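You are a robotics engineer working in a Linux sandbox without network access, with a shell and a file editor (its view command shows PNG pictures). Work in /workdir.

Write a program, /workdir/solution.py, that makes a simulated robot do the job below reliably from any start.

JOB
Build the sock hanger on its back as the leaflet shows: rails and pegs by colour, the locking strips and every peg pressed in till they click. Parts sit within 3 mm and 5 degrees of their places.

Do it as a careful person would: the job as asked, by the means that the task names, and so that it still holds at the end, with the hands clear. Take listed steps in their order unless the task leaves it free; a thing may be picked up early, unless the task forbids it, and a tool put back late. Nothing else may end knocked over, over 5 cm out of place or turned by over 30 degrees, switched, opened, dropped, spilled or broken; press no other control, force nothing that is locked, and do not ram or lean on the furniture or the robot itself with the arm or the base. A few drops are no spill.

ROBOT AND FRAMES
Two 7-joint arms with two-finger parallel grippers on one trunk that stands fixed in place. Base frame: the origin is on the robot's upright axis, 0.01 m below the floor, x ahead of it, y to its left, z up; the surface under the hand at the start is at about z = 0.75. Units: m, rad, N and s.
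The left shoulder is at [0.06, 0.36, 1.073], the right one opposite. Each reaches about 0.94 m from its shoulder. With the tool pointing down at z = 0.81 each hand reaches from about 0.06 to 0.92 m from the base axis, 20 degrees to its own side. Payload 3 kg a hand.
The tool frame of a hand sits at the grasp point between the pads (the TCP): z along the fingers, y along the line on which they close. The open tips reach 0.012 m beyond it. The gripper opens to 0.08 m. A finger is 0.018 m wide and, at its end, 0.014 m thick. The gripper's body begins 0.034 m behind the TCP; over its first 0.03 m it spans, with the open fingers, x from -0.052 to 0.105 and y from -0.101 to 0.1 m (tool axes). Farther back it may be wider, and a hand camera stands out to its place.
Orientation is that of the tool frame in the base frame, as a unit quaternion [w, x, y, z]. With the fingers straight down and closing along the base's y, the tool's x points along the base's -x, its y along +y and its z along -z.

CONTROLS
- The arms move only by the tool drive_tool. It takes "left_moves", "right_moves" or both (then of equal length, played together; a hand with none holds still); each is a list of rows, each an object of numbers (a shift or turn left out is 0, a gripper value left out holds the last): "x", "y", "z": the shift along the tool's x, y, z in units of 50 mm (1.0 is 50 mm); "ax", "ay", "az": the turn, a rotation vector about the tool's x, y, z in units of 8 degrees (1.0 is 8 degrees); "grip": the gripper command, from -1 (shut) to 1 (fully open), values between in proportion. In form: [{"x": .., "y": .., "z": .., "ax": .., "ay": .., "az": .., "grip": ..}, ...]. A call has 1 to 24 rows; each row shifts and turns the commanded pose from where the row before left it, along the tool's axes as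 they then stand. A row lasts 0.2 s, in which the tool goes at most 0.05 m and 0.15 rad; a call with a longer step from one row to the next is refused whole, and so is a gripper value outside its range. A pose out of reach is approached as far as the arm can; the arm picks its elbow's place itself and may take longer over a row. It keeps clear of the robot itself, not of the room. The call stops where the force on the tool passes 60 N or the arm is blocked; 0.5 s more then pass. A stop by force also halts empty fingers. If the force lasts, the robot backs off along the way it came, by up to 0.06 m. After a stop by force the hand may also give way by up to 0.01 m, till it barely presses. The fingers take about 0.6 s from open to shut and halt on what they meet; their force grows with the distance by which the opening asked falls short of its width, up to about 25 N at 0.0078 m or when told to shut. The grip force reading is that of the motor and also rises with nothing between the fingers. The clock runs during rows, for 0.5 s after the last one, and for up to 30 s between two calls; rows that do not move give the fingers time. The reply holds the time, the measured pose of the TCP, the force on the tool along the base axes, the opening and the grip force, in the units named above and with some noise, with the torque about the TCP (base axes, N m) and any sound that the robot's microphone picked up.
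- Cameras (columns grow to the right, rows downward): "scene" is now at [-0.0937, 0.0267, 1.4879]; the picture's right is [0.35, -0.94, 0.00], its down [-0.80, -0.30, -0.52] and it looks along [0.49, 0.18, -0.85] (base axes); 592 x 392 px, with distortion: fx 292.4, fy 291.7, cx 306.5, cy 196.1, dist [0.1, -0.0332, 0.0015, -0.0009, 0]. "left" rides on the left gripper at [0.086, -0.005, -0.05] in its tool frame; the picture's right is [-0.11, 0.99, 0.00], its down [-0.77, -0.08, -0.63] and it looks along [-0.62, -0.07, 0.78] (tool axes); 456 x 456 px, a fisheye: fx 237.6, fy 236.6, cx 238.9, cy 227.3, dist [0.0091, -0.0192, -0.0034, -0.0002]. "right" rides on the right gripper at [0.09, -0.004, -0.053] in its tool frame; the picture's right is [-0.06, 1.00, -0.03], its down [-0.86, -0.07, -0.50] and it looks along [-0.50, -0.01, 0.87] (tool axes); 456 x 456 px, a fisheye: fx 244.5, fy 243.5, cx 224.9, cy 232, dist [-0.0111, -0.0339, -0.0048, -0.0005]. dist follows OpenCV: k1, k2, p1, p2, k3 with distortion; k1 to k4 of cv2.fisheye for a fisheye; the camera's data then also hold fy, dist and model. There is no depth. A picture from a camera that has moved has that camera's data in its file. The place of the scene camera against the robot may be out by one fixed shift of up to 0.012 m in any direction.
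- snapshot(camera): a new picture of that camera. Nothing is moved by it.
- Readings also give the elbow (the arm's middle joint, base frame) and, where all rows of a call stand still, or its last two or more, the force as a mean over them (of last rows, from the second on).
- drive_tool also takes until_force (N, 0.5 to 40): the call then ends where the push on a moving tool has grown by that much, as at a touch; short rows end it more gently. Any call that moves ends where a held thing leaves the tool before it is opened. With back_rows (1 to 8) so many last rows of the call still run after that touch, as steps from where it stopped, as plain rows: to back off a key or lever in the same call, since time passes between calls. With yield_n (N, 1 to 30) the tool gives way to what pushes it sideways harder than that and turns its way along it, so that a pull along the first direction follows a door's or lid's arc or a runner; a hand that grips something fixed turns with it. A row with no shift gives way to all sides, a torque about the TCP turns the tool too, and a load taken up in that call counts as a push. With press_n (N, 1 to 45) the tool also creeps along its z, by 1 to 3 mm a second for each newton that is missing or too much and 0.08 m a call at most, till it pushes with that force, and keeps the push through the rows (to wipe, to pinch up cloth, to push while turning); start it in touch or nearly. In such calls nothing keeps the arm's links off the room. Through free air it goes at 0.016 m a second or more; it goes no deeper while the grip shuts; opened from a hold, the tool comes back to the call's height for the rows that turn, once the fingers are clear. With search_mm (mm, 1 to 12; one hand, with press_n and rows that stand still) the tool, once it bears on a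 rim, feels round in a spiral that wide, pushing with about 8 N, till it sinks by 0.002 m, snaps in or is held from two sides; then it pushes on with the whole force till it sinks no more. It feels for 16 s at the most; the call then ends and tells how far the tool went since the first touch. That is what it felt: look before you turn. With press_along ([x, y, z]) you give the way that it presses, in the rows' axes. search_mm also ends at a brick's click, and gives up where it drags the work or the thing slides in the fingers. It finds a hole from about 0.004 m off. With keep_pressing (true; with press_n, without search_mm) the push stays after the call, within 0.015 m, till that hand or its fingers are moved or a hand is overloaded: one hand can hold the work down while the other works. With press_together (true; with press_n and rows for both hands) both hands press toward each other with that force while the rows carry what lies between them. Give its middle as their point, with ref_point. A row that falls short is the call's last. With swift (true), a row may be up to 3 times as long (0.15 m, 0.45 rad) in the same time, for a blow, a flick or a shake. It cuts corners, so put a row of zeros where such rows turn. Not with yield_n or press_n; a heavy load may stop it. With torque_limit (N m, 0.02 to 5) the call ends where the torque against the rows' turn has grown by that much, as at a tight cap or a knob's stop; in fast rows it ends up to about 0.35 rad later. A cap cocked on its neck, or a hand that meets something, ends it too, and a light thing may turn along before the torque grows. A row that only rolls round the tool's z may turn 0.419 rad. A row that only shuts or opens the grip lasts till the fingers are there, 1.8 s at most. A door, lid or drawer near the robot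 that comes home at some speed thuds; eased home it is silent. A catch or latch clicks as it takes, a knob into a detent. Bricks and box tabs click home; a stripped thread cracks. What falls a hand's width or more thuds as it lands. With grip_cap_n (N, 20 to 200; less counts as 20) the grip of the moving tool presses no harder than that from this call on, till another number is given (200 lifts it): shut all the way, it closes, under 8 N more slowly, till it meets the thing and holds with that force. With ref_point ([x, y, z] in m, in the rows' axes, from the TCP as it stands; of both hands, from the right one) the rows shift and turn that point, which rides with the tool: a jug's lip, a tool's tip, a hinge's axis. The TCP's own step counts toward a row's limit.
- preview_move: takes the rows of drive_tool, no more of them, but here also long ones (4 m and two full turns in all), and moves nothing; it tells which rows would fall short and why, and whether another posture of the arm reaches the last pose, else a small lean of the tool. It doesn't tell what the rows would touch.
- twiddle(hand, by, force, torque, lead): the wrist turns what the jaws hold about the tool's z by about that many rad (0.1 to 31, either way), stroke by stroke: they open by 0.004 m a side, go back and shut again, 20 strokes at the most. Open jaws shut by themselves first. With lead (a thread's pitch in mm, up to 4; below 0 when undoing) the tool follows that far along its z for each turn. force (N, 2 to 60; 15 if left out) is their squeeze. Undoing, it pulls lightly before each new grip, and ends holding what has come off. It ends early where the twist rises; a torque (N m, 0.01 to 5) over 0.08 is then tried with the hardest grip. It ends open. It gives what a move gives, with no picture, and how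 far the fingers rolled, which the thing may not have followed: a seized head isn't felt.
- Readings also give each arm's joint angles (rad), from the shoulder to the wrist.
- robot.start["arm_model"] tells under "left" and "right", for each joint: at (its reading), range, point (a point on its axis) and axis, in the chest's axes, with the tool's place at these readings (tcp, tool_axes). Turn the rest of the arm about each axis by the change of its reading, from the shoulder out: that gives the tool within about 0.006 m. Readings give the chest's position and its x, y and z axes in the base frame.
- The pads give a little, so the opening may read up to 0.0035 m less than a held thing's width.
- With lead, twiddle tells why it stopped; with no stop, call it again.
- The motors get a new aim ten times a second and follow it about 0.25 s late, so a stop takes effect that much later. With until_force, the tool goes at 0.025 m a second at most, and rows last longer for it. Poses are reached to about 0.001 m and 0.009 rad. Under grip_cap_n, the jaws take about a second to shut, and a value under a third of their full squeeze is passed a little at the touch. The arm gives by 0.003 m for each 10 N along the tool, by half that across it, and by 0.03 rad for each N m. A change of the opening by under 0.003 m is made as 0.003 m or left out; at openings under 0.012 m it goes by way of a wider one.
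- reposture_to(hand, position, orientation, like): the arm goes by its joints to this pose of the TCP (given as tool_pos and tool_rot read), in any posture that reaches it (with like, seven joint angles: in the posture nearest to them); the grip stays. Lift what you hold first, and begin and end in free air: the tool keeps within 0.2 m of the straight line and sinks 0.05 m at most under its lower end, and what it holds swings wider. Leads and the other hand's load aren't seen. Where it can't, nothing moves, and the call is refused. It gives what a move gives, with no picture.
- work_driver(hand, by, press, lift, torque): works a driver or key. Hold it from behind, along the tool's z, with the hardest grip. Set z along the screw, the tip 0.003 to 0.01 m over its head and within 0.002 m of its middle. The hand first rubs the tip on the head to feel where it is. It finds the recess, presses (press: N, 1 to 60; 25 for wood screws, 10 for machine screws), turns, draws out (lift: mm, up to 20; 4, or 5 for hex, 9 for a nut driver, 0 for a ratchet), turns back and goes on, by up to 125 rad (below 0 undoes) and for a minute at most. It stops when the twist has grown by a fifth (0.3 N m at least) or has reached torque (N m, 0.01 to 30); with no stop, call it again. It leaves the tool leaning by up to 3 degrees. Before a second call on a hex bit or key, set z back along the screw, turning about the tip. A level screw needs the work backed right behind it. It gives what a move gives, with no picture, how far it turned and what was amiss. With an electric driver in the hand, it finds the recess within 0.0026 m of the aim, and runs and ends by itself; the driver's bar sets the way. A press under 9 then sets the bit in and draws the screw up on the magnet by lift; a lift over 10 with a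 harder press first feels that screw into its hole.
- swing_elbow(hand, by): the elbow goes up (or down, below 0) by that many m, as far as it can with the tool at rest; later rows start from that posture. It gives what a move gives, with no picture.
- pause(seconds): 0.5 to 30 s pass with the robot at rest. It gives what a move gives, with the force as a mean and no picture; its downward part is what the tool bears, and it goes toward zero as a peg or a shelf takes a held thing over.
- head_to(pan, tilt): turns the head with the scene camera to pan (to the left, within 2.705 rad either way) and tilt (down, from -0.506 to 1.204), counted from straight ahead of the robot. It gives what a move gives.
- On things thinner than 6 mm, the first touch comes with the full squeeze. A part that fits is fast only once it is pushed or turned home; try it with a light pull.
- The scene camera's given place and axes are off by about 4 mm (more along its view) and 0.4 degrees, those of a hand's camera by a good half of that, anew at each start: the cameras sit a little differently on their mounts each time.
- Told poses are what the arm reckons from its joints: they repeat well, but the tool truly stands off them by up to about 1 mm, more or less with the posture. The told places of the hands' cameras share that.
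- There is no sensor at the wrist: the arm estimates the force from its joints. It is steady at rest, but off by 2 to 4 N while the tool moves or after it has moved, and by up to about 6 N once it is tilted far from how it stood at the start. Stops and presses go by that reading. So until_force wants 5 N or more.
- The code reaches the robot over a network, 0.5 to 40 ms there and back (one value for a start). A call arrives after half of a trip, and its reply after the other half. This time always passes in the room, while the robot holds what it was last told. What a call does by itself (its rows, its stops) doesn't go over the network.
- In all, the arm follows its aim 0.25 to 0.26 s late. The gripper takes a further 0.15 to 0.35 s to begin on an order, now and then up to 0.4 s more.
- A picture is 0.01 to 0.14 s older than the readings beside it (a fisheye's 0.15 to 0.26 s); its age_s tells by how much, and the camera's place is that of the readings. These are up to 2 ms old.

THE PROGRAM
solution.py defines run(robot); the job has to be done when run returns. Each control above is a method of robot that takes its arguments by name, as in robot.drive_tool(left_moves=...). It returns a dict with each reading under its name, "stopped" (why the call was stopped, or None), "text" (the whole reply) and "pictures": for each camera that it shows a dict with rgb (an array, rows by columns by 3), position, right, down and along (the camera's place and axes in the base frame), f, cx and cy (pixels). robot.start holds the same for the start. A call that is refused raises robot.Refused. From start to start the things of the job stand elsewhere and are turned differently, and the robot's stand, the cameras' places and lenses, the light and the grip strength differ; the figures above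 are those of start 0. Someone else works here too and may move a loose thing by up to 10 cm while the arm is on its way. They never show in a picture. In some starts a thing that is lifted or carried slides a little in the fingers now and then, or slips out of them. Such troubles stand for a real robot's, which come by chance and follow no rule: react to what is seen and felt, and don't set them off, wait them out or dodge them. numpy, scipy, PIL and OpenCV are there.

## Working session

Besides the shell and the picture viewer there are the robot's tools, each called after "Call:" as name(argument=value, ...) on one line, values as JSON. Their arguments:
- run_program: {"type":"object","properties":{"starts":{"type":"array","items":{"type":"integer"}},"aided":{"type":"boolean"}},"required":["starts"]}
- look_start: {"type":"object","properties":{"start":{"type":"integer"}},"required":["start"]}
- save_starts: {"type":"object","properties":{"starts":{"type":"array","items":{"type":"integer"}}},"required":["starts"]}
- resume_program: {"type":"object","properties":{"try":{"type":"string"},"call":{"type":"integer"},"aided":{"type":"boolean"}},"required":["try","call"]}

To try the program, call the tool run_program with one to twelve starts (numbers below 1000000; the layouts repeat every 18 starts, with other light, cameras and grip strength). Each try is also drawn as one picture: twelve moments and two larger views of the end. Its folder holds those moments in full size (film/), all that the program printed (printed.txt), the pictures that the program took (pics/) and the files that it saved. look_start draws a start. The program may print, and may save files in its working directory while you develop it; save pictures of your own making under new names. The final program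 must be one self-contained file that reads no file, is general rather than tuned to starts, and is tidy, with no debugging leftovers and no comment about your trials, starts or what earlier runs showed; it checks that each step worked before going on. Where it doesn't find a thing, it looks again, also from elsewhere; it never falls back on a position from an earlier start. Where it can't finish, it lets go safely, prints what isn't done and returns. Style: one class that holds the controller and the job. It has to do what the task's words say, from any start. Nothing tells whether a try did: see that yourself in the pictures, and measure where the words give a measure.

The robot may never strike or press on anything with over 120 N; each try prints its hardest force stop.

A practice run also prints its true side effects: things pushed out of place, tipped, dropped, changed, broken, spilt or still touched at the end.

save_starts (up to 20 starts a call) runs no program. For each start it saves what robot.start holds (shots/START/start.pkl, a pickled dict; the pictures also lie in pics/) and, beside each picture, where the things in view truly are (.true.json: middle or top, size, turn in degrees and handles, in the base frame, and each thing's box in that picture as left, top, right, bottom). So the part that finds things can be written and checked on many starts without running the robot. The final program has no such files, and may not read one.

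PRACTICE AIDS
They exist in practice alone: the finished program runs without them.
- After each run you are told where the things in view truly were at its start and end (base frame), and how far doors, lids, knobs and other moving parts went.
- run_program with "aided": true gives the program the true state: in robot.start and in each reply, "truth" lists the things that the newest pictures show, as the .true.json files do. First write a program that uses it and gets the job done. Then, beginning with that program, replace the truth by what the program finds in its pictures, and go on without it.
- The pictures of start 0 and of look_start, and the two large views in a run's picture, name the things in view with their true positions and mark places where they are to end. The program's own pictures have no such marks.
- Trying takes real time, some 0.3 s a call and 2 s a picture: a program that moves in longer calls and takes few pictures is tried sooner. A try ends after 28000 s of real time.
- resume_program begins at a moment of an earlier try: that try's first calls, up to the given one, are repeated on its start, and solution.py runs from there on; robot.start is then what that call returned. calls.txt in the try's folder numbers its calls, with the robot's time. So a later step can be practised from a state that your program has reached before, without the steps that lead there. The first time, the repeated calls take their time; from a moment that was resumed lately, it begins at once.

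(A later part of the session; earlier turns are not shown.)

Call:
run_program(starts=[200,201,202,203,204,205,206,207,208], aided=true)

```text
start 200: the program ran to its end; ended at 826 s after 476 calls; force stops 0; side effects: none; picture: runs/053_start200/film.png
truly, at the start (base frame, m): hanger frame middle [0.671, 0.154, 0.753], turned 88.0 degrees; blue rail middle [0.62, 0.418, 0.747], turned 109.0 degrees; yellow rail middle [0.831, 0.146, 0.747], turned 2.0 degrees; green rail middle [0.594, 0.489, 0.747], turned -84.0 degrees; pink rail middle [0.504, 0.189, 0.747], turned -166.0 degrees; blue swivel peg middle [0.566, -0.205, 0.783], turned -54.0 degrees; blue swivel peg middle [0.536, -0.246, 0.783], turned 131.0 degrees; blue swivel peg middle [0.641, -0.197, 0.783], turned -123.0 degrees; yellow swivel peg middle [0.491, -0.213, 0.783], turned -73.0 degrees; yellow swivel peg middle [0.521, -0.172, 0.783], turned -57.0 degrees; yellow swivel peg middle [0.596, -0.164, 0.783], turned 164.0 degrees; green swivel peg middle [0.551, -0.131, 0.783], turned 67.0 degrees; green swivel peg middle [0.581, -0.09, 0.783], turned -88.0 degrees; green swivel peg middle [0.625, -0.123, 0.783], turned 30.0 degrees; pink swivel peg middle [0.67, -0.156, 0.783], turned 117.0 degrees; pink swivel peg middle [0.611, -0.237, 0.783], turned -11.0 degrees
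truly, at the end (base frame, m): hanger frame middle [0.661, 0.151, 0.753], turned 87.0 degrees; blue rail middle [0.655, 0.042, 0.755], turned 87.0 degrees; yellow rail middle [0.659, 0.114, 0.755], turned 87.0 degrees; green rail middle [0.663, 0.187, 0.755], turned -93.0 degrees; pink rail middle [0.667, 0.26, 0.755], turned -94.0 degrees; blue swivel peg middle [0.707, 0.039, 0.788], turned -93.0 degrees; blue swivel peg middle [0.655, 0.042, 0.788], turned -93.0 degrees; blue swivel peg middle [0.602, 0.045, 0.788], turned -94.0 degrees; yellow swivel peg middle [0.711, 0.111, 0.788], turned 87.0 degrees; yellow swivel peg middle [0.659, 0.114, 0.788], turned -93.0 degrees; yellow swivel peg middle [0.606, 0.117, 0.788], turned -92.0 degrees; green swivel peg middle [0.611, 0.19, 0.788], turned 87.0 degrees; green swivel peg middle [0.663, 0.187, 0.788], turned -93.0 degrees; green swivel peg middle [0.716, 0.184, 0.788], turned 86.0 degrees; pink swivel peg middle [0.615, 0.263, 0.788], turned 86.0 degrees; pink swivel peg middle [0.667, 0.26, 0.788], turned -94.0 degrees
The sock hanger is built.
s1.008 G42  gRl. bR(LOST@70)(face 0 t0 z-1)?l. pRl. yR{kick@128 z2 t9}l. oSl! oSl! bPl! bPls-3.! bPr! |/1.3:1 sh0.44 yPr..l! yPl! yPl! | gPls-2! gPl! gPl! | pPl! pPl! pPl! | tilts

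start 201: the program ran to its end; ended at 767 s after 474 calls; force stops 0; side effects: none; picture: runs/053_start201/film.png
truly, at the start (base frame, m): hanger frame middle [0.477, 0.004, 0.754], turned 88.0 degrees; blue rail middle [0.501, 0.206, 0.747], turned -81.0 degrees; yellow rail middle [0.436, 0.292, 0.747], turned -95.0 degrees; green rail middle [0.48, 0.38, 0.747], turned -102.0 degrees; pink rail middle [0.625, -0.015, 0.747], turned -7.0 degrees; blue swivel peg middle [0.566, -0.378, 0.781], turned 137.0 degrees; blue swivel peg middle [0.492, -0.247, 0.781], turned 106.0 degrees; blue swivel peg middle [0.609, -0.323, 0.781], turned -129.0 degrees; yellow swivel peg middle [0.499, -0.293, 0.781], turned -44.0 degrees; yellow swivel peg middle [0.601, -0.276, 0.781], turned -82.0 degrees; yellow swivel peg middle [0.55, -0.285, 0.781], turned 77.0 degrees; green swivel peg middle [0.558, -0.331, 0.781], turned -81.0 degrees; green swivel peg middle [0.617, -0.369, 0.781], turned 107.0 degrees; green swivel peg middle [0.543, -0.239, 0.781], turned 61.0 degrees; pink swivel peg middle [0.594, -0.23, 0.781], turned 71.0 degrees; pink swivel peg middle [0.507, -0.34, 0.781], turned -132.0 degrees
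truly, at the end (base frame, m): hanger frame middle [0.476, 0.001, 0.754], turned 87.0 degrees; blue rail middle [0.47, -0.1, 0.755], turned -93.0 degrees; yellow rail middle [0.473, -0.032, 0.755], turned -93.0 degrees; green rail middle [0.477, 0.035, 0.755], turned -93.0 degrees; pink rail middle [0.481, 0.103, 0.755], turned 86.0 degrees; blue swivel peg middle [0.421, -0.097, 0.786], turned 87.0 degrees; blue swivel peg middle [0.47, -0.1, 0.786], turned 87.0 degrees; blue swivel peg middle [0.518, -0.103, 0.786], turned -94.0 degrees; yellow swivel peg middle [0.424, -0.029, 0.786], turned -93.0 degrees; yellow swivel peg middle [0.473, -0.032, 0.787], turned -94.0 degrees; yellow swivel peg middle [0.522, -0.035, 0.786], turned 87.0 degrees; green swivel peg middle [0.428, 0.038, 0.787], turned -94.0 degrees; green swivel peg middle [0.477, 0.035, 0.786], turned 87.0 degrees; green swivel peg middle [0.526, 0.032, 0.786], turned 87.0 degrees; pink swivel peg middle [0.53, 0.1, 0.787], turned 87.0 degrees; pink swivel peg middle [0.481, 0.103, 0.786], turned -94.0 degrees
The sock hanger is built.
s0.940 G39  yRl. gRl. bRl. pRlw. oSl.P! oS(LOST@153)(face 0 t0 z0)?l! bPrs-2! bPr! bPr! | yPr! yPr.! yPr! | gPr^4.7@339! gPr.! gPrs-2! |/2.6:0 pPr! pPr! pPr! | tilts

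start 202: the program ran to its end; ended at 693 s after 453 calls; force stops 0; side effects: none; picture: runs/053_start202/film.png
truly, at the start (base frame, m): hanger frame middle [0.512, -0.148, 0.747], turned -109.0 degrees; blue rail middle [0.538, 0.12, 0.74], turned -113.0 degrees; yellow rail middle [0.663, 0.331, 0.74], turned -74.0 degrees; green rail middle [0.646, -0.01, 0.74], turned 75.0 degrees; pink rail middle [0.55, 0.195, 0.74], turned 66.0 degrees; blue swivel peg middle [0.474, -0.432, 0.775], turned -124.0 degrees; blue swivel peg middle [0.483, -0.361, 0.775], turned -28.0 degrees; blue swivel peg middle [0.465, -0.503, 0.775], turned -1.0 degrees; yellow swivel peg middle [0.514, -0.405, 0.775], turned 140.0 degrees; yellow swivel peg middle [0.365, -0.444, 0.775], turned 111.0 degrees; yellow swivel peg middle [0.435, -0.46, 0.775], turned 14.0 degrees; green swivel peg middle [0.444, -0.389, 0.775], turned -114.0 degrees; green swivel peg middle [0.544, -0.448, 0.775], turned 139.0 degrees; green swivel peg middle [0.404, -0.416, 0.775], turned 12.0 degrees; pink swivel peg middle [0.425, -0.531, 0.775], turned -73.0 degrees; pink swivel peg middle [0.505, -0.476, 0.775], turned 121.0 degrees
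truly, at the end (base frame, m): hanger frame middle [0.511, -0.15, 0.747], turned -109.0 degrees; blue rail middle [0.544, -0.052, 0.748], turned -109.0 degrees; yellow rail middle [0.522, -0.117, 0.748], turned -109.0 degrees; green rail middle [0.5, -0.183, 0.748], turned 71.0 degrees; pink rail middle [0.476, -0.249, 0.748], turned 71.0 degrees; blue swivel peg middle [0.497, -0.036, 0.78], turned -110.0 degrees; blue swivel peg middle [0.544, -0.052, 0.781], turned -110.0 degrees; blue swivel peg middle [0.591, -0.068, 0.781], turned 71.0 degrees; yellow swivel peg middle [0.475, -0.101, 0.781], turned 70.0 degrees; yellow swivel peg middle [0.523, -0.117, 0.78], turned 70.0 degrees; yellow swivel peg middle [0.57, -0.134, 0.78], turned 72.0 degrees; green swivel peg middle [0.547, -0.199, 0.781], turned -109.0 degrees; green swivel peg middle [0.5, -0.183, 0.781], turned 71.0 degrees; green swivel peg middle [0.452, -0.166, 0.78], turned 71.0 degrees; pink swivel peg middle [0.524, -0.265, 0.78], turned -109.0 degrees; pink swivel peg middle [0.476, -0.249, 0.78], turned 71.0 degrees
The sock hanger is built.
s0.963 G24  yRlw. gRl. bRl. pRlw. oSl! oSr!<pop@159> bPr.! bPr! bPr! | yPr..! yP{kick@274 z3 t0}rs-4! yPr! | gPr! gPr! gPr! | pPr..! pPr! pPr! | tilts

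start 203: the program ran to its end; ended at 892 s after 564 calls; force stops 0; side effects: none; picture: runs/053_start203/film.png
truly, at the start (base frame, m): hanger frame middle [0.538, 0.103, 0.763], turned -98.0 degrees; blue rail middle [0.477, 0.45, 0.756], turned -105.0 degrees; yellow rail middle [0.402, 0.266, 0.756], turned -4.0 degrees; green rail middle [0.747, 0.138, 0.756], turned 2.0 degrees; pink rail middle [0.591, 0.315, 0.756], turned -103.0 degrees; blue swivel peg middle [0.597, -0.19, 0.792], turned -88.0 degrees; blue swivel peg middle [0.647, -0.294, 0.792], turned -150.0 degrees; blue swivel peg middle [0.542, -0.187, 0.792], turned 43.0 degrees; yellow swivel peg middle [0.536, -0.288, 0.792], turned 99.0 degrees; yellow swivel peg middle [0.539, -0.237, 0.792], turned -48.0 degrees; yellow swivel peg middle [0.591, -0.291, 0.792], turned 95.0 degrees; green swivel peg middle [0.594, -0.24, 0.792], turned 11.0 degrees; green swivel peg middle [0.652, -0.193, 0.792], turned 2.0 degrees; green swivel peg middle [0.544, -0.137, 0.792], turned 39.0 degrees; pink swivel peg middle [0.655, -0.143, 0.792], turned -18.0 degrees; pink swivel peg middle [0.6, -0.14, 0.792], turned -5.0 degrees
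truly, at the end (base frame, m): hanger frame middle [0.535, 0.103, 0.763], turned -97.0 degrees; blue rail middle [0.548, 0.212, 0.764], turned -97.0 degrees; yellow rail middle [0.54, 0.14, 0.764], turned 83.0 degrees; green rail middle [0.529, 0.067, 0.764], turned 83.0 degrees; pink rail middle [0.52, -0.005, 0.764], turned -97.0 degrees; blue swivel peg middle [0.496, 0.218, 0.799], turned -97.0 degrees; blue swivel peg middle [0.548, 0.212, 0.798], turned -98.0 degrees; blue swivel peg middle [0.6, 0.205, 0.798], turned 83.0 degrees; yellow swivel peg middle [0.591, 0.133, 0.799], turned -98.0 degrees; yellow swivel peg middle [0.54, 0.14, 0.798], turned -98.0 degrees; yellow swivel peg middle [0.487, 0.146, 0.798], turned 82.0 degrees; green swivel peg middle [0.581, 0.061, 0.798], turned -97.0 degrees; green swivel peg middle [0.529, 0.067, 0.799], turned -97.0 degrees; green swivel peg middle [0.478, 0.074, 0.799], turned 83.0 degrees; pink swivel peg middle [0.467, 0.002, 0.798], turned -97.0 degrees; pink swivel peg middle [0.52, -0.005, 0.799], turned -97.0 degrees
The sock hanger is built.
s1.005 G22  yRl. bR{kick@74 z-17 t0}<OUT@74>l(LOST@74)(face 0 t0 z0)l. pRl. gRlw. oSl.P! oSl.P! bPl! bPr.! bPr! | yPr.s4! yPr.! yP{kick@329 z1 t11}rs-4{slid@340 -1 4 t6}! |/6.9:6 sh0.48. gPr..! gPr.! gPr! | pPr.s2.! pPr.s3! pPr{slid@551 2 2 t2}! |/0.7:0 sh0.44 tilts 2,

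start 204: the program ran to its end; ended at 1013 s after 541 calls; force stops 0; side effects: none; picture: runs/053_start204/film.png
truly, at the start (base frame, m): hanger frame middle [0.491, 0.119, 0.764], turned -84.0 degrees; blue rail middle [0.514, 0.431, 0.757], turned -90.0 degrees; yellow rail middle [0.653, 0.047, 0.757], turned -12.0 degrees; green rail middle [0.61, 0.541, 0.757], turned -65.0 degrees; pink rail middle [0.338, 0.134, 0.757], turned 2.0 degrees; blue swivel peg middle [0.504, -0.199, 0.794], turned 37.0 degrees; blue swivel peg middle [0.392, -0.157, 0.794], turned -97.0 degrees; blue swivel peg middle [0.479, -0.082, 0.794], turned -67.0 degrees; yellow swivel peg middle [0.582, -0.201, 0.794], turned -44.0 degrees; yellow swivel peg middle [0.548, -0.161, 0.794], turned 31.0 degrees; yellow swivel peg middle [0.46, -0.237, 0.794], turned -146.0 degrees; green swivel peg middle [0.426, -0.197, 0.794], turned 16.0 degrees; green swivel peg middle [0.495, -0.276, 0.794], turned 124.0 degrees; green swivel peg middle [0.538, -0.239, 0.794], turned -97.0 degrees; pink swivel peg middle [0.513, -0.122, 0.794], turned -64.0 degrees; pink swivel peg middle [0.436, -0.12, 0.794], turned 112.0 degrees
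truly, at the end (base frame, m): hanger frame middle [0.489, 0.119, 0.764], turned -82.0 degrees; blue rail middle [0.474, 0.231, 0.765], turned -82.0 degrees; yellow rail middle [0.483, 0.156, 0.765], turned 98.0 degrees; green rail middle [0.493, 0.082, 0.765], turned -82.0 degrees; pink rail middle [0.503, 0.007, 0.765], turned 98.0 degrees; blue swivel peg middle [0.42, 0.223, 0.8], turned 98.0 degrees; blue swivel peg middle [0.474, 0.231, 0.8], turned 97.0 degrees; blue swivel peg middle [0.528, 0.238, 0.8], turned -83.0 degrees; yellow swivel peg middle [0.537, 0.164, 0.8], turned 98.0 degrees; yellow swivel peg middle [0.483, 0.156, 0.8], turned 98.0 degrees; yellow swivel peg middle [0.429, 0.149, 0.8], turned -82.0 degrees; green swivel peg middle [0.439, 0.075, 0.8], turned 98.0 degrees; green swivel peg middle [0.493, 0.082, 0.8], turned -82.0 degrees; green swivel peg middle [0.547, 0.089, 0.8], turned -83.0 degrees; pink swivel peg middle [0.557, 0.014, 0.8], turned -82.0 degrees; pink swivel peg middle [0.436, -0.12, 0.794], turned 116.0 degrees
Stopped: the pink peg 7 is nowhere to be seen. Not put in: pink peg, pink peg.
s1.043 G42  gRlw. yRl. bRlw. pRlw. oSl! oSl! bPl<OUT@166>(LOST@166)(face 1 t3 z4)r(down@183)(LOST@187)(face 1 t0 z0)rHf1.4.! bPl.! bPl! | yPl..! yPl.! yPl! | gPl! gPl.! gP{kick@440 z-12 t0}ls14f-11.9! | pPl! pPl<OUT@492>(LOST@492) tilts

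start 205: the program ran to its end; ended at 1057 s after 622 calls; force stops 0; side effects: none; picture: runs/053_start205/film.png
truly, at the start (base frame, m): hanger frame middle [0.63, 0.185, 0.759], turned -83.0 degrees; blue rail middle [0.502, 0.457, 0.753], turned -55.0 degrees; yellow rail middle [0.452, 0.148, 0.753], turned 11.0 degrees; green rail middle [0.68, 0.374, 0.753], turned -66.0 degrees; pink rail middle [0.481, 0.346, 0.753], turned -82.0 degrees; blue swivel peg middle [0.714, -0.077, 0.786], turned 40.0 degrees; blue swivel peg middle [0.709, -0.007, 0.786], turned -24.0 degrees; blue swivel peg middle [0.788, -0.135, 0.786], turned 177.0 degrees; yellow swivel peg middle [0.677, -0.048, 0.786], turned -50.0 degrees; yellow swivel peg middle [0.682, -0.117, 0.786], turned -141.0 degrees; yellow swivel peg middle [0.746, -0.036, 0.786], turned -12.0 degrees; green swivel peg middle [0.751, -0.106, 0.786], turned -124.0 degrees; green swivel peg middle [0.82, -0.094, 0.786], turned 5.0 degrees; green swivel peg middle [0.645, -0.088, 0.786], turned -74.0 degrees; pink swivel peg middle [0.756, -0.175, 0.786], turned 170.0 degrees; pink swivel peg middle [0.719, -0.146, 0.786], turned -158.0 degrees
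truly, at the end (base frame, m): hanger frame middle [0.629, 0.183, 0.759], turned -83.0 degrees; blue rail middle [0.616, 0.284, 0.76], turned -83.0 degrees; yellow rail middle [0.625, 0.217, 0.76], turned 97.0 degrees; green rail middle [0.632, 0.15, 0.76], turned -83.0 degrees; pink rail middle [0.64, 0.083, 0.76], turned -83.0 degrees; blue swivel peg middle [0.568, 0.278, 0.792], turned 96.0 degrees; blue swivel peg middle [0.616, 0.284, 0.791], turned 96.0 degrees; blue swivel peg middle [0.665, 0.29, 0.793], turned 97.0 degrees; yellow swivel peg middle [0.674, 0.223, 0.791], turned -83.0 degrees; yellow swivel peg middle [0.625, 0.217, 0.791], turned -84.0 degrees; yellow swivel peg middle [0.577, 0.211, 0.792], turned 97.0 degrees; green swivel peg middle [0.584, 0.144, 0.791], turned -83.0 degrees; green swivel peg middle [0.632, 0.15, 0.791], turned -84.0 degrees; green swivel peg middle [0.681, 0.156, 0.791], turned -82.0 degrees; pink swivel peg middle [0.591, 0.077, 0.791], turned 98.0 degrees; pink swivel peg middle [0.639, 0.083, 0.791], turned -84.0 degrees
The sock hanger is built.
s0.936 G42  yRl. gRl. bRl. pRlww. oSl.P! oSl! bPls-2.s-2.! bPl.s-3! bPrf8.5l! | yPls-2.! yPls-2! yPl<OUT@344>(LOST@344)(face 1 t7 z4)r(down@368)(LOST@372)(face 1 t0 z0)rHf1.6^5.3@422! | gPls-3! gPr.! gPr! | pPr! pPr.! pP{kick@584 z3 t5}rs-6! |/6.3:6. tilts

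start 206: the program ran to its end; ended at 705 s after 448 calls; force stops 0; side effects: none; picture: runs/053_start206/film.png
truly, at the start (base frame, m): hanger frame middle [0.572, -0.08, 0.753], turned 78.0 degrees; blue rail middle [0.724, 0.249, 0.746], turned -120.0 degrees; yellow rail middle [0.589, 0.139, 0.746], turned -88.0 degrees; green rail middle [0.716, 0.392, 0.746], turned -157.0 degrees; pink rail middle [0.684, 0.218, 0.746], turned -120.0 degrees; blue swivel peg middle [0.545, -0.337, 0.781], turned -115.0 degrees; blue swivel peg middle [0.475, -0.426, 0.781], turned -90.0 degrees; blue swivel peg middle [0.591, -0.394, 0.781], turned -109.0 degrees; yellow swivel peg middle [0.552, -0.288, 0.781], turned -168.0 degrees; yellow swivel peg middle [0.583, -0.443, 0.781], turned -76.0 degrees; yellow swivel peg middle [0.599, -0.345, 0.781], turned 65.0 degrees; green swivel peg middle [0.537, -0.386, 0.781], turned -144.0 degrees; green swivel peg middle [0.606, -0.296, 0.781], turned -136.0 degrees; green swivel peg middle [0.498, -0.279, 0.781], turned -143.0 degrees; pink swivel peg middle [0.491, -0.328, 0.781], turned 129.0 degrees; pink swivel peg middle [0.483, -0.377, 0.781], turned 103.0 degrees
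truly, at the end (base frame, m): hanger frame middle [0.569, -0.084, 0.753], turned 79.0 degrees; blue rail middle [0.549, -0.189, 0.754], turned -101.0 degrees; yellow rail middle [0.563, -0.119, 0.754], turned -101.0 degrees; green rail middle [0.576, -0.049, 0.754], turned -101.0 degrees; pink rail middle [0.591, 0.021, 0.754], turned -101.0 degrees; blue swivel peg middle [0.498, -0.179, 0.787], turned -101.0 degrees; blue swivel peg middle [0.549, -0.19, 0.787], turned -101.0 degrees; blue swivel peg middle [0.599, -0.2, 0.787], turned -102.0 degrees; yellow swivel peg middle [0.512, -0.109, 0.787], turned 78.0 degrees; yellow swivel peg middle [0.563, -0.119, 0.787], turned -102.0 degrees; yellow swivel peg middle [0.613, -0.129, 0.787], turned 78.0 degrees; green swivel peg middle [0.525, -0.039, 0.787], turned 79.0 degrees; green swivel peg middle [0.576, -0.049, 0.787], turned -102.0 degrees; green swivel peg middle [0.626, -0.059, 0.787], turned -101.0 degrees; pink swivel peg middle [0.54, 0.031, 0.787], turned 79.0 degrees; pink swivel peg middle [0.591, 0.021, 0.787], turned 79.0 degrees
The sock hanger is built.
s0.991 G43  yRl. gRl. pRl. bRl[c11]. oSl! oSl! bPr.! bPr! bPr! |/0.6:1 sh0.45 yPr.! yPr{slid@269 3 0 t0}! yPr! | gPr! gPr! gPr{slid@358 3 -0 t1}! | pPr! pPr! pPr! | tilts

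start 207: the program ran to its end; ended at 814 s after 538 calls; force stops 0; side effects: none; picture: runs/053_start207/film.png
truly, at the start (base frame, m): hanger frame middle [0.519, -0.018, 0.761], turned -90.0 degrees; blue rail middle [0.484, 0.348, 0.755], turned 116.0 degrees; yellow rail middle [0.63, 0.428, 0.755], turned 93.0 degrees; green rail middle [0.546, 0.185, 0.755], turned 97.0 degrees; pink rail middle [0.674, -0.019, 0.755], turned -180.0 degrees; blue swivel peg middle [0.683, -0.347, 0.789], turned -14.0 degrees; blue swivel peg middle [0.51, -0.314, 0.789], turned -152.0 degrees; blue swivel peg middle [0.607, -0.418, 0.789], turned 17.0 degrees; yellow swivel peg middle [0.645, -0.382, 0.789], turned -132.0 degrees; yellow swivel peg middle [0.581, -0.313, 0.789], turned -94.0 degrees; yellow swivel peg middle [0.548, -0.279, 0.789], turned 22.0 degrees; green swivel peg middle [0.543, -0.349, 0.789], turned -110.0 degrees; green swivel peg middle [0.575, -0.383, 0.789], turned -26.0 degrees; green swivel peg middle [0.651, -0.312, 0.789], turned -51.0 degrees; pink swivel peg middle [0.586, -0.243, 0.789], turned -146.0 degrees; pink swivel peg middle [0.619, -0.278, 0.789], turned -44.0 degrees
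truly, at the end (base frame, m): hanger frame middle [0.524, -0.018, 0.761], turned -88.0 degrees; blue rail middle [0.522, 0.084, 0.762], turned 92.0 degrees; yellow rail middle [0.523, 0.015, 0.762], turned 92.0 degrees; green rail middle [0.526, -0.052, 0.762], turned 92.0 degrees; pink rail middle [0.528, -0.121, 0.762], turned -88.0 degrees; blue swivel peg middle [0.571, 0.085, 0.794], turned -89.0 degrees; blue swivel peg middle [0.522, 0.084, 0.794], turned -89.0 degrees; blue swivel peg middle [0.473, 0.082, 0.794], turned 91.0 degrees; yellow swivel peg middle [0.572, 0.017, 0.795], turned -88.0 degrees; yellow swivel peg middle [0.523, 0.015, 0.794], turned -89.0 degrees; yellow swivel peg middle [0.474, 0.014, 0.794], turned 91.0 degrees; green swivel peg middle [0.575, -0.051, 0.794], turned -88.0 degrees; green swivel peg middle [0.526, -0.052, 0.795], turned -88.0 degrees; green swivel peg middle [0.477, -0.053, 0.794], turned -88.0 degrees; pink swivel peg middle [0.479, -0.122, 0.795], turned -89.0 degrees; pink swivel peg middle [0.527, -0.121, 0.795], turned -89.0 degrees
The sock hanger is built.
s0.943 G41  yRl. gRl. bRl. pRl. oSl.P! oSl! bPr..! bPr^8.7@223f0.0^8.5@242! bP{kick@263 z-17 t0}rs20f-17.0! | yPrs-2.! yPr! yPr! | gPr{slid@373 -0 -20 t2}s19f-18.7s-2! gPr.! gPr! | pPrs19f-16.2! pPr.! pP{kick@502 z0 t5}r! |/3.9:5. tilts 2,

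start 208: the program ran to its end; ended at 786 s after 508 calls; force stops 0; side effects: none; picture: runs/053_start208/film.png
truly, at the start (base frame, m): hanger frame middle [0.597, 0.147, 0.745], turned -71.0 degrees; blue rail middle [0.527, 0.452, 0.739], turned -84.0 degrees; yellow rail middle [0.695, 0.55, 0.739], turned -171.0 degrees; green rail middle [0.554, 0.318, 0.739], turned 98.0 degrees; pink rail middle [0.632, 0.379, 0.739], turned -99.0 degrees; blue swivel peg middle [0.519, -0.25, 0.773], turned -171.0 degrees; blue swivel peg middle [0.518, -0.203, 0.773], turned -59.0 degrees; blue swivel peg middle [0.568, -0.153, 0.773], turned 169.0 degrees; yellow swivel peg middle [0.462, -0.109, 0.773], turned -75.0 degrees; yellow swivel peg middle [0.571, -0.248, 0.773], turned 16.0 degrees; yellow swivel peg middle [0.515, -0.108, 0.773], turned -82.0 degrees; green swivel peg middle [0.516, -0.155, 0.773], turned -17.0 degrees; green swivel peg middle [0.567, -0.106, 0.773], turned -66.0 degrees; green swivel peg middle [0.467, -0.252, 0.773], turned 169.0 degrees; pink swivel peg middle [0.464, -0.157, 0.773], turned 98.0 degrees; pink swivel peg middle [0.465, -0.204, 0.773], turned -145.0 degrees
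truly, at the end (base frame, m): hanger frame middle [0.592, 0.143, 0.745], turned -70.0 degrees; blue rail middle [0.557, 0.239, 0.747], turned -70.0 degrees; yellow rail middle [0.579, 0.175, 0.747], turned 110.0 degrees; green rail middle [0.603, 0.111, 0.747], turned 110.0 degrees; pink rail middle [0.626, 0.047, 0.747], turned -70.0 degrees; blue swivel peg middle [0.511, 0.222, 0.778], turned -70.0 degrees; blue swivel peg middle [0.557, 0.239, 0.778], turned -69.0 degrees; blue swivel peg middle [0.603, 0.256, 0.778], turned -71.0 degrees; yellow swivel peg middle [0.626, 0.192, 0.778], turned -71.0 degrees; yellow swivel peg middle [0.579, 0.175, 0.778], turned 110.0 degrees; yellow swivel peg middle [0.533, 0.158, 0.778], turned -70.0 degrees; green swivel peg middle [0.65, 0.128, 0.778], turned -70.0 degrees; green swivel peg middle [0.604, 0.111, 0.778], turned -70.0 degrees; green swivel peg middle [0.557, 0.094, 0.778], turned 110.0 degrees; pink swivel peg middle [0.58, 0.03, 0.779], turned 110.0 degrees; pink swivel peg middle [0.627, 0.047, 0.778], turned -70.0 degrees
The sock hanger is built.
s0.945 G44  gRlw. yRl. bRl. pRl. oSl! oSw(LOST@139)(face 0 t0 z-0)(DRAG@135 c7 [-29. -29.   1.])l! bPl.s-2! bPl.s-2! bPl! | yPrs-2.! yPr.! yPr! | gPrs-3.! gPrs-2.! gPrs-3! | pPr! pPr! pPr! | tilts
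```

```bash
cd /workdir && python3 dev/tr.py 053_start204 484 60 | grep -v "^ *fit" | cut -c1-200 | head -60; cat dev/at.py
```

```text
484 l 1 556.5 14.0 811.0 y 8.3 L-0.8 3.6 F [-1.1 1.8 0.3] g20.5 0.0 
485 l 5 559.5 15.2 860.7 y 8.3 L-0.8 3.6 F [-0.1 2.6 0.4] g20.5 0.1 
== pink peg 7
-- take pink peg 7 left 1.66 [0. 0. 54.76 0. 0. 180.] gap 30.5 to ('pink rail' [0.0 0.0])
486 l 10 470.8 -160.0 861.9 y -8.4 L0.5 0.0 F [0.2 3.8 1.0] g30.4 0.1 
487 snapshot left #96 take pink peg 7
 stance 0.4 share 0.97 true []
488 l 2 468.6 -158.9 849.9 y -8.4 L-0.1 -0.1 F [0.1 1.9 0.4] g30.4 0.1 
489 l 1 uf12 468.2 -160.3 812.6 y -8.4 L-0.1 -0.1 F [0.1 2.8 -0.2] g30.4 0.0 
490 l 1 {'grip_cap_n': 42} 468.2 -160.2 812.6 y -8.7 L-0.1 0.1 F [1.8 0.6 -0.4] g12.5 41.9 
491 l 3 468.7 -159.8 829.9 y -8.8 L-0.2 0.1 F [0.8 1.3 -1.2] g12.5 42.3 
492 l 11 479.8 -89.0 877.9 y -2.7 L-0.1 -0.0 F [0.2 2.3 1.1] g0.0 32.4 STOP stopped in row 4 (left hand): the held thing left the tool 
 hold changed [0. 0. 0. 0. 0. 0.]
-- LOST pink peg 7
493 l 8 490.7 -88.2 880.1 y 5.2 L-0.1 10.5 F [1.4 1.9 0.9] g80.0 0.1 
494 snapshot left #97 lost pink peg 7
495 l 14 486.6 -96.6 880.1 y -46.8 L0.1 0.0 F [1.8 2.6 -0.5] g80.0 0.1 
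496 snapshot left #98 lost pink peg 7
497 l 14 478.5 -98.6 879.3 y -99.0 L0.2 10.3 F [1.4 0.4 0.4] g80.0 0.1 
498 snapshot left #99 lost pink peg 7
499 snapshot scene #100 lost pink peg 7
500 l 20 477.5 -187.9 880.5 y -1.3 L0.1 10.7 F [-0.5 1.1 0.9] g80.0 0.1 
501 snapshot left #101 lost pink peg 7
502 l 14 473.5 -196.4 879.8 y -53.4 L0.2 -0.2 F [2.5 2.4 0.7] g80.0 0.0 
503 snapshot left #102 lost pink peg 7
504 l 14 463.6 -196.4 880.3 y -105.8 L-0.2 10.4 F [-0.7 1.6 0.7] g80.0 0.1 
505 snapshot left #103 lost pink peg 7
506 snapshot scene #104 lost pink peg 7
507 l 24 467.1 -153.8 879.6 y 24.6 L-0.0 10.6 F [0.3 1.9 1.0] g80.0 0.1 
508 l 1 467.2 -153.9 879.9 y 24.6 L0.0 10.4 F [0.2 2.1 1.0] g80.0 0.1 
509 snapshot left #105 lost pink peg 7
510 l 14 466.4 -162.9 880.1 y -27.3 L0.1 -0.1 F [-0.4 2.5 -0.9] g80.0 0.0 
511 snapshot left #106 lost pink peg 7
512 l 14 459.5 -167.8 879.8 y -79.4 L-0.0 10.3 F [0.3 3.0 0.6] g80.0 0.1 
513 snapshot left #107 lost pink peg 7
514 snapshot scene #108 lost pink peg 7
515 l 14 464.9 -161.3 880.2 y -25.8 L0.2 10.6 F [0.8 1.9 1.2] g80.0 0.0 
516 snapshot left #109 lost pink peg 7
517 l 14 458.3 -167.9 880.0 y -77.7 L0.1 -0.1 F [-0.2 1.6 -0.7] g80.0 0.1 
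518 snapshot left #110 lost pink peg 7
519 l 14 448.5 -164.9 879.7 y -129.5 L0.3 10.0 F [1.0 2.1 2.1] g80.0 0.2 
520 snapshot left #111 lost pink peg 7
521 snapshot scene #112 lost pink peg 7
522 l 24 466.5 -158.4 879.3 y -0.6 L0.2 10.6 F [2.1 2.0 0.4] g80.0 0.1 
523 l 1 466.5 -158.4 879.5 y -0.6 L0.2 10.6 F [2.1 2.0 0.4] g80.0 0.1 
524 snapshot left #113 lost pink peg 7
525 l 14 461.8 -166.5 880.4 y -52.6 L0.4 -0.1 F [2.0 2.5 -1.0] g80.0 0.1 
526 snapshot left #114 lost pink peg 7
527 l 14 454.2 -167.9 880.6 y -104.4 L-0.1 10.1 F [0.2 2.3 -0.1] g80.0 0.0 
528 snapshot left #115 lost pink peg 7
529 snapshot scene #116 lost pink peg 7
530 l 24 466.7 -150.2 880.0 y 24.3 L0.0 10.4 F [0.6 2.8 0.2] g80.0 0.1 
531 l 1 466.7 -150.2 880.0 y 24.2 L0.1 10.4 F [0.7 2.9 0.3] g80.0 0.1 
532 snapshot left #117 lost pink peg 7
533 l 14 466.4 -159.4 879.8 y -27.4 L0.1 -0.2 F [0.9 2.8 1.1] g80.0 0.1 
534 snapshot left #118 lost pink peg 7
535 l 14 458.9 -165.5 879.8 y -79.1 L-0.2 10.3 F [0.9 2.6 0.1] g80.0 0.0 
536 snapshot left #119 lost pink peg 7
537 snapshot scene #120 lost pink peg 7
538 l 24 272.0 701.7 1040.2 y 53.2 L0.5 -0.6 F [1.4 2.3 0.1] g80.0 0.1 J [-0.5 -0.5 -0.5 2.6 -0.3 1.0 0.1] 
exec(open('/workdir/dev/vt.py').read())
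# at.py cols scale run:call ...   the first hand picture at or after that call
ims=[]
for a in sys.argv[3:]:
    run,n=a.split(':');S=pickle.load(open(f'/workdir/runs/{run}/shots.pkl','rb'))
    s=next(s for s in S if s['n']>=int(n));im=s['pic']['rgb'][...,::-1]
    im=np.ascontiguousarray(cv2.copyMakeBorder(im[:,68:524],32,32,0,0,0) if s['cam']=='scene' else im[::-1,::-1]);cv2.putText(im,run[9:]+':%d'%s['n'],(4,16),0,.6,(0,255,255),2);ims.append(im)
sheet(ims,int(sys.argv[1]),'/workdir/tmp/a.png',float(sys.argv[2]))
```

View /workdir/runs/053_start204/film.png

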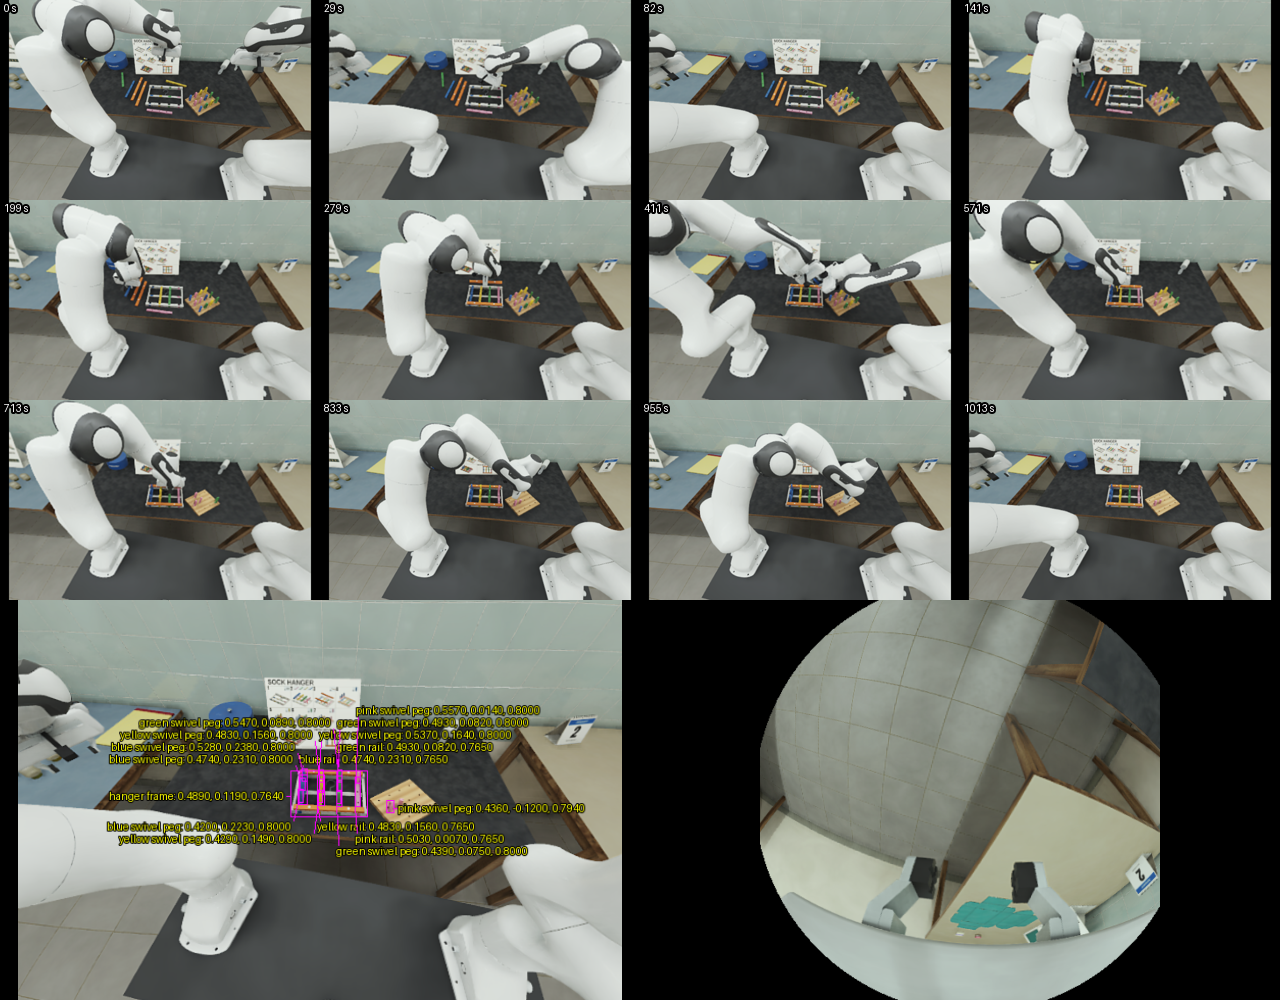

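```bash
cd /workdir && python3 dev/at.py 3 1.0 053_start204:509 053_start204:511 053_start204:513 053_start204:516 053_start204:518 053_start204:520; python3 dev/tr.py 053_start204 521 75 | grep "fit" | cut -c1-160 | head -70
```

```text
 fit pink peg 1 v 3 at [484. 157. 749.4] 10.0 d [0. -0. 0. 0. 0. 0.] sup 0.00 share 0.00
 fit pink peg 1 v 3 at [484. 157. 747.2] 10.0 d [0. -0. 0. 0. 0. 0.] sup 0.00 share 0.00
 fit pink peg 1 v 3 at [484. 157. 747.2] 10.0 d [0. -0. 0. 0. 0. 0.] sup 0.00 share 0.00
 fit pink peg 1 v 3 at [482.4 156.7 747.3] 10.0 d [0. 0. 0. 0. 0. 0.] sup 0.00 share 0.00
 fit pink peg 1 v 3 at [485.6 157.3 747.3] 10.0 d [-0. 0. -0. -0. -0. 0.] sup 0.00 share 0.00
 fit pink peg 1 v 3 at [484. 157. 749.4] -170.0 d [0. 0. 0. 0. 0. 0.] sup 0.00 share 0.00
 fit pink peg 1 v 3 at [484. 157. 747.2] -170.0 d [0. 0. 0. 0. 0. 0.] sup 0.00 share 0.00
 fit pink peg 1 v 3 at [484. 157. 747.2] -170.0 d [0. 0. 0. 0. 0. 0.] sup 0.00 share 0.00
 fit pink peg 1 v 3 at [485.6 157.3 747.3] -170.0 d [0. 0. -0. -0. 0. 0.] sup 0.00 share 0.00
 fit pink peg 1 v 3 at [482.4 156.7 747.3] -170.0 d [-0. 0. 0. 0. -0. 0.] sup 0.00 share 0.00
 fit pink peg 1 v 3 at [484. 157. 749.4] 10.0 d [0. -0. 0. 0. 0. 0.] sup 0.00 share 0.00
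 fit pink peg 1 v 3 at [484. 157. 751.4] 10.0 d [0. -0. 0. 0. 0. 0.] sup 0.00 share 0.00
 fit pink peg 1 v 3 at [484. 157. 751.4] 10.0 d [0. -0. 0. 0. 0. 0.] sup 0.00 share 0.00
 fit pink peg 1 v 3 at [483.1 156.8 751.5] 10.0 d [0. 0. 0. 0. 0. 0.] sup 0.00 share 0.00
 fit pink peg 1 v 3 at [484.9 157.2 751.5] 10.0 d [0. 0. 0. -0. -0. 0.] sup 0.00 share 0.00
 fit pink peg 1 v 3 at [484. 157. 749.4] -170.0 d [0. 0. 0. 0. 0. 0.] sup 0.00 share 0.00
 fit pink peg 1 v 3 at [484. 157. 751.4] -170.0 d [0. 0. 0. 0. 0. 0.] sup 0.00 share 0.00
 fit pink peg 1 v 3 at [484. 157. 751.4] -170.0 d [0. 0. 0. 0. 0. 0.] sup 0.00 share 0.00
 fit pink peg 1 v 3 at [484.9 157.2 751.5] -170.0 d [0. 0. 0. -0. 0. 0.] sup 0.00 share 0.00
 fit pink peg 1 v 3 at [483.1 156.8 751.5] -170.0 d [-0. 0. 0. 0. -0. 0.] sup 0.00 share 0.00
 fit pink peg 1 v 3 at [508. 160. 749.4] 7.5 d [0. 0. 0. 0. 0. -0.] sup 0.00 share 0.00
 fit pink peg 1 v 3 at [508. 160. 756.2] 7.5 d [0. 0. 0. 0. 0. -0.] sup 0.00 share 0.00
 fit pink peg 1 v 3 at [508. 160. 756.2] 7.5 d [0. 0. 0. 0. 0. -0.] sup 0.00 share 0.00
 fit pink peg 1 v 3 at [506.4 159.8 756.3] 7.5 d [0. 0. 0. -0. 0. -0.] sup 0.00 share 0.00
 fit pink peg 1 v 3 at [509.6 160.2 756.3] 7.5 d [0. 0. -0. 0. -0. -0.] sup 0.00 share 0.00
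 fit pink peg 1 v 3 at [508. 160. 749.4] -172.5 d [0. 0. 0. 0. 0. 0.] sup 0.00 share 0.00
 fit pink peg 1 v 3 at [508. 160. 756.2] -172.5 d [0. 0. 0. 0. 0. 0.] sup 0.00 share 0.00
 fit pink peg 1 v 3 at [508. 160. 756.2] -172.5 d [0. 0. 0. 0. 0. 0.] sup 0.00 share 0.00
 fit pink peg 1 v 3 at [509.6 160.2 756.3] -172.5 d [-0. 0. 0. -0. 0. 0.] sup 0.00 share 0.00
 fit pink peg 1 v 3 at [506.4 159.8 756.3] -172.5 d [0. 0. -0. 0. -0. 0.] sup 0.00 share 0.00
 fit pink peg 1 v 3 at [508. 160. 749.4] 7.5 d [0. 0. 0. 0. 0. -0.] sup 0.00 share 0.00
 fit pink peg 1 v 3 at [508. 160. 760.4] 7.5 d [0. 0. 0. 0. 0. -0.] sup 0.00 share 0.00
 fit pink peg 1 v 3 at [508. 160. 760.4] 7.5 d [0. 0. 0. 0. 0. -0.] sup 0.00 share 0.00
 fit pink peg 1 v 3 at [507.1 159.9 760.5] 7.5 d [-0. 0. 0. -0. 0. -0.] sup 0.00 share 0.00
 fit pink peg 1 v 3 at [508.9 160.1 760.5] 7.5 d [0. 0. 0. 0. -0. -0.] sup 0.00 share 0.00
 fit pink peg 1 v 3 at [508. 160. 749.4] -172.5 d [0. 0. 0. 0. 0. 0.] sup 0.00 share 0.00
 fit pink peg 1 v 3 at [508. 160. 760.4] -172.5 d [0. 0. 0. 0. 0. 0.] sup 0.00 share 0.00
 fit pink peg 1 v 3 at [508. 160. 760.4] -172.5 d [0. 0. 0. 0. 0. 0.] sup 0.00 share 0.00
 fit pink peg 1 v 3 at [508.9 160.1 760.5] -172.5 d [0. 0. -0. -0. 0. 0.] sup 0.00 share 0.00
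 fit pink peg 1 v 3 at [507.1 159.9 760.5] -172.5 d [-0. 0. 0. 0. -0. 0.] sup 0.00 share 0.00
 fit pink peg 1 v 3 at [456.7 -158.7 745.7] -14.2 d [-0.33 -0.71 -3.73 -0.01 -0.04 -14.15] sup 0.20 share 0.28
 fit pink peg 1 v 3 at [457.6 -158.7 742.1] -4.0 d [0.16 -0.87 -7.28 -0.03 -0.05 -34.02] sup 0.14 share 0.28
 fit pink peg 1 v 3 at [456.2 -158. 743.5] 61.0 d [-0.43 0.67 -5.87 -0.01 -0.01 1.03] sup 0.23 share 0.32
 fit pink peg 1 v 3 at [456.1 -158.1 743.7] 62.3 d [-0.09 0.87 -5.74 -0.02 0. -27.73] sup 0.24 share 0.33
 fit pink peg 1 v 3 at [455.9 -157.9 745.7] 132.7 d [0.6 0.89 -3.69 -0.01 0.04 12.66] sup 0.16 share 0.24
 fit pink peg 1 v 3 at [456.7 -157.9 746.] 166.4 d [0.27 0.09 -3.39 0.02 0.02 16.44] sup 0.17 share 0.23
 fit pink peg 1 v 3 at [456.9 -156.8 766.2] -19.9 d [-0.09 1.21 -0.23 0.01 -0.02 -19.88] sup 0.17 share 0.19
 fit pink peg 1 v 3 at [456.1 -155.7 769.1] 27.7 d [0.38 2.39 2.66 -0.02 0.02 -2.29] sup 0.11 share 0.16
 fit pink peg 1 v 3 at [456.7 -158.7 767.8] 64.7 d [-0.79 -0.08 1.35 -0.06 0.03 4.73] sup 0.13 share 0.20
 fit pink peg 1 v 3 at [456.2 -158. 758.6] 62.1 d [-0.03 0.8 -7.84 -0.02 0.03 -27.86] sup 0.13 share 0.24
 fit pink peg 1 v 3 at [456.2 -160.4 768.2] 125.1 d [-1.72 1.92 1.81 0.02 0.02 5.12] sup 0.09 share 0.16
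 fit pink peg 1 v 3 at [456.8 -158.2 765.2] 145.5 d [0.06 0.22 -1.26 -0.01 0.02 -4.49] sup 0.11 share 0.19
 fit pink peg 1 v 3 at [456.6 -157. 773.1] -0.7 d [-0.36 1.05 0.72 -0.02 -0.06 -0.71] sup 0.11 share 0.17
 fit pink peg 1 v 3 at [456.2 -155.2 771.3] 27.8 d [0.74 2.81 -1.03 -0.02 -0.01 -2.19] sup 0.10 share 0.16
 fit pink peg 1 v 3 at [456.5 -158.1 769.8] 66.0 d [-0.39 0.39 -2.55 -0.02 -0.02 6.03] sup 0.11 share 0.19
 fit pink peg 1 v 3 at [456.5 -158.4 769.3] 65.1 d [-0.36 0.5 -3.09 -0.02 0.01 -24.85] sup 0.16 share 0.22
 fit pink peg 1 v 3 at [456.2 -160.1 771.2] 124.5 d [-1.38 1.74 -1.16 0.03 -0.01 4.51] sup 0.08 share 0.16
 fit pink peg 1 v 3 at [455.6 -157.4 769.8] 150.6 d [1.51 0.12 -2.53 -0.02 0.04 0.56] sup 0.14 share 0.17
 fit pink peg 1 v 3 at [478.4 -82.7 757.] 40.8 d [0. 0. 0. 0. 0. 0.] sup 0.00 share 0.00
 fit pink peg 1 v 3 at [478.4 -82.7 757.] 70.8 d [-0. 0. 0. 0. 0. 0.] sup 0.00 share 0.00
 fit pink peg 1 v 3 at [478.4 -82.7 757.] 100.8 d [0. 0. 0. 0. 0. 0.] sup 0.00 share 0.00
 fit pink peg 1 v 3 at [478.4 -82.7 757.] 130.8 d [-0. -0. 0. 0. 0. 0.] sup 0.00 share 0.00
 fit pink peg 1 v 3 at [478.4 -82.7 757.] 160.8 d [0. 0. 0. 0. 0. 0.] sup 0.00 share 0.00
 fit pink peg 1 v 3 at [478.4 -82.7 757.] -169.2 d [0. -0. 0. 0. 0. -0.] sup 0.00 share 0.00
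 fit wood block 2 v 3 at [486.1 -179.1 749.9] 40.8 d [-0.01 0.03 0.48 0.07 -0.07 -0.01] sup 0.89 share 0.96
 fit pink peg 1 v 3 at [478. 157. 749.4] 7.5 d [0. 0. 0. 0. 0. -0.] sup 0.00 share 0.00
 fit pink peg 1 v 3 at [478. 157. 747.2] 7.5 d [0. 0. 0. 0. 0. -0.] sup 0.00 share 0.00
 fit pink peg 1 v 3 at [478. 157. 747.2] 7.5 d [0. 0. 0. 0. 0. -0.] sup 0.00 share 0.00
 fit pink peg 1 v 3 at [476.4 156.8 747.3] 7.5 d [0. 0. 0. -0. 0. -0.] sup 0.00 share 0.00
 fit pink peg 1 v 3 at [479.6 157.2 747.3] 7.5 d [-0. 0. 0. 0. -0. -0.] sup 0.00 share 0.00
```

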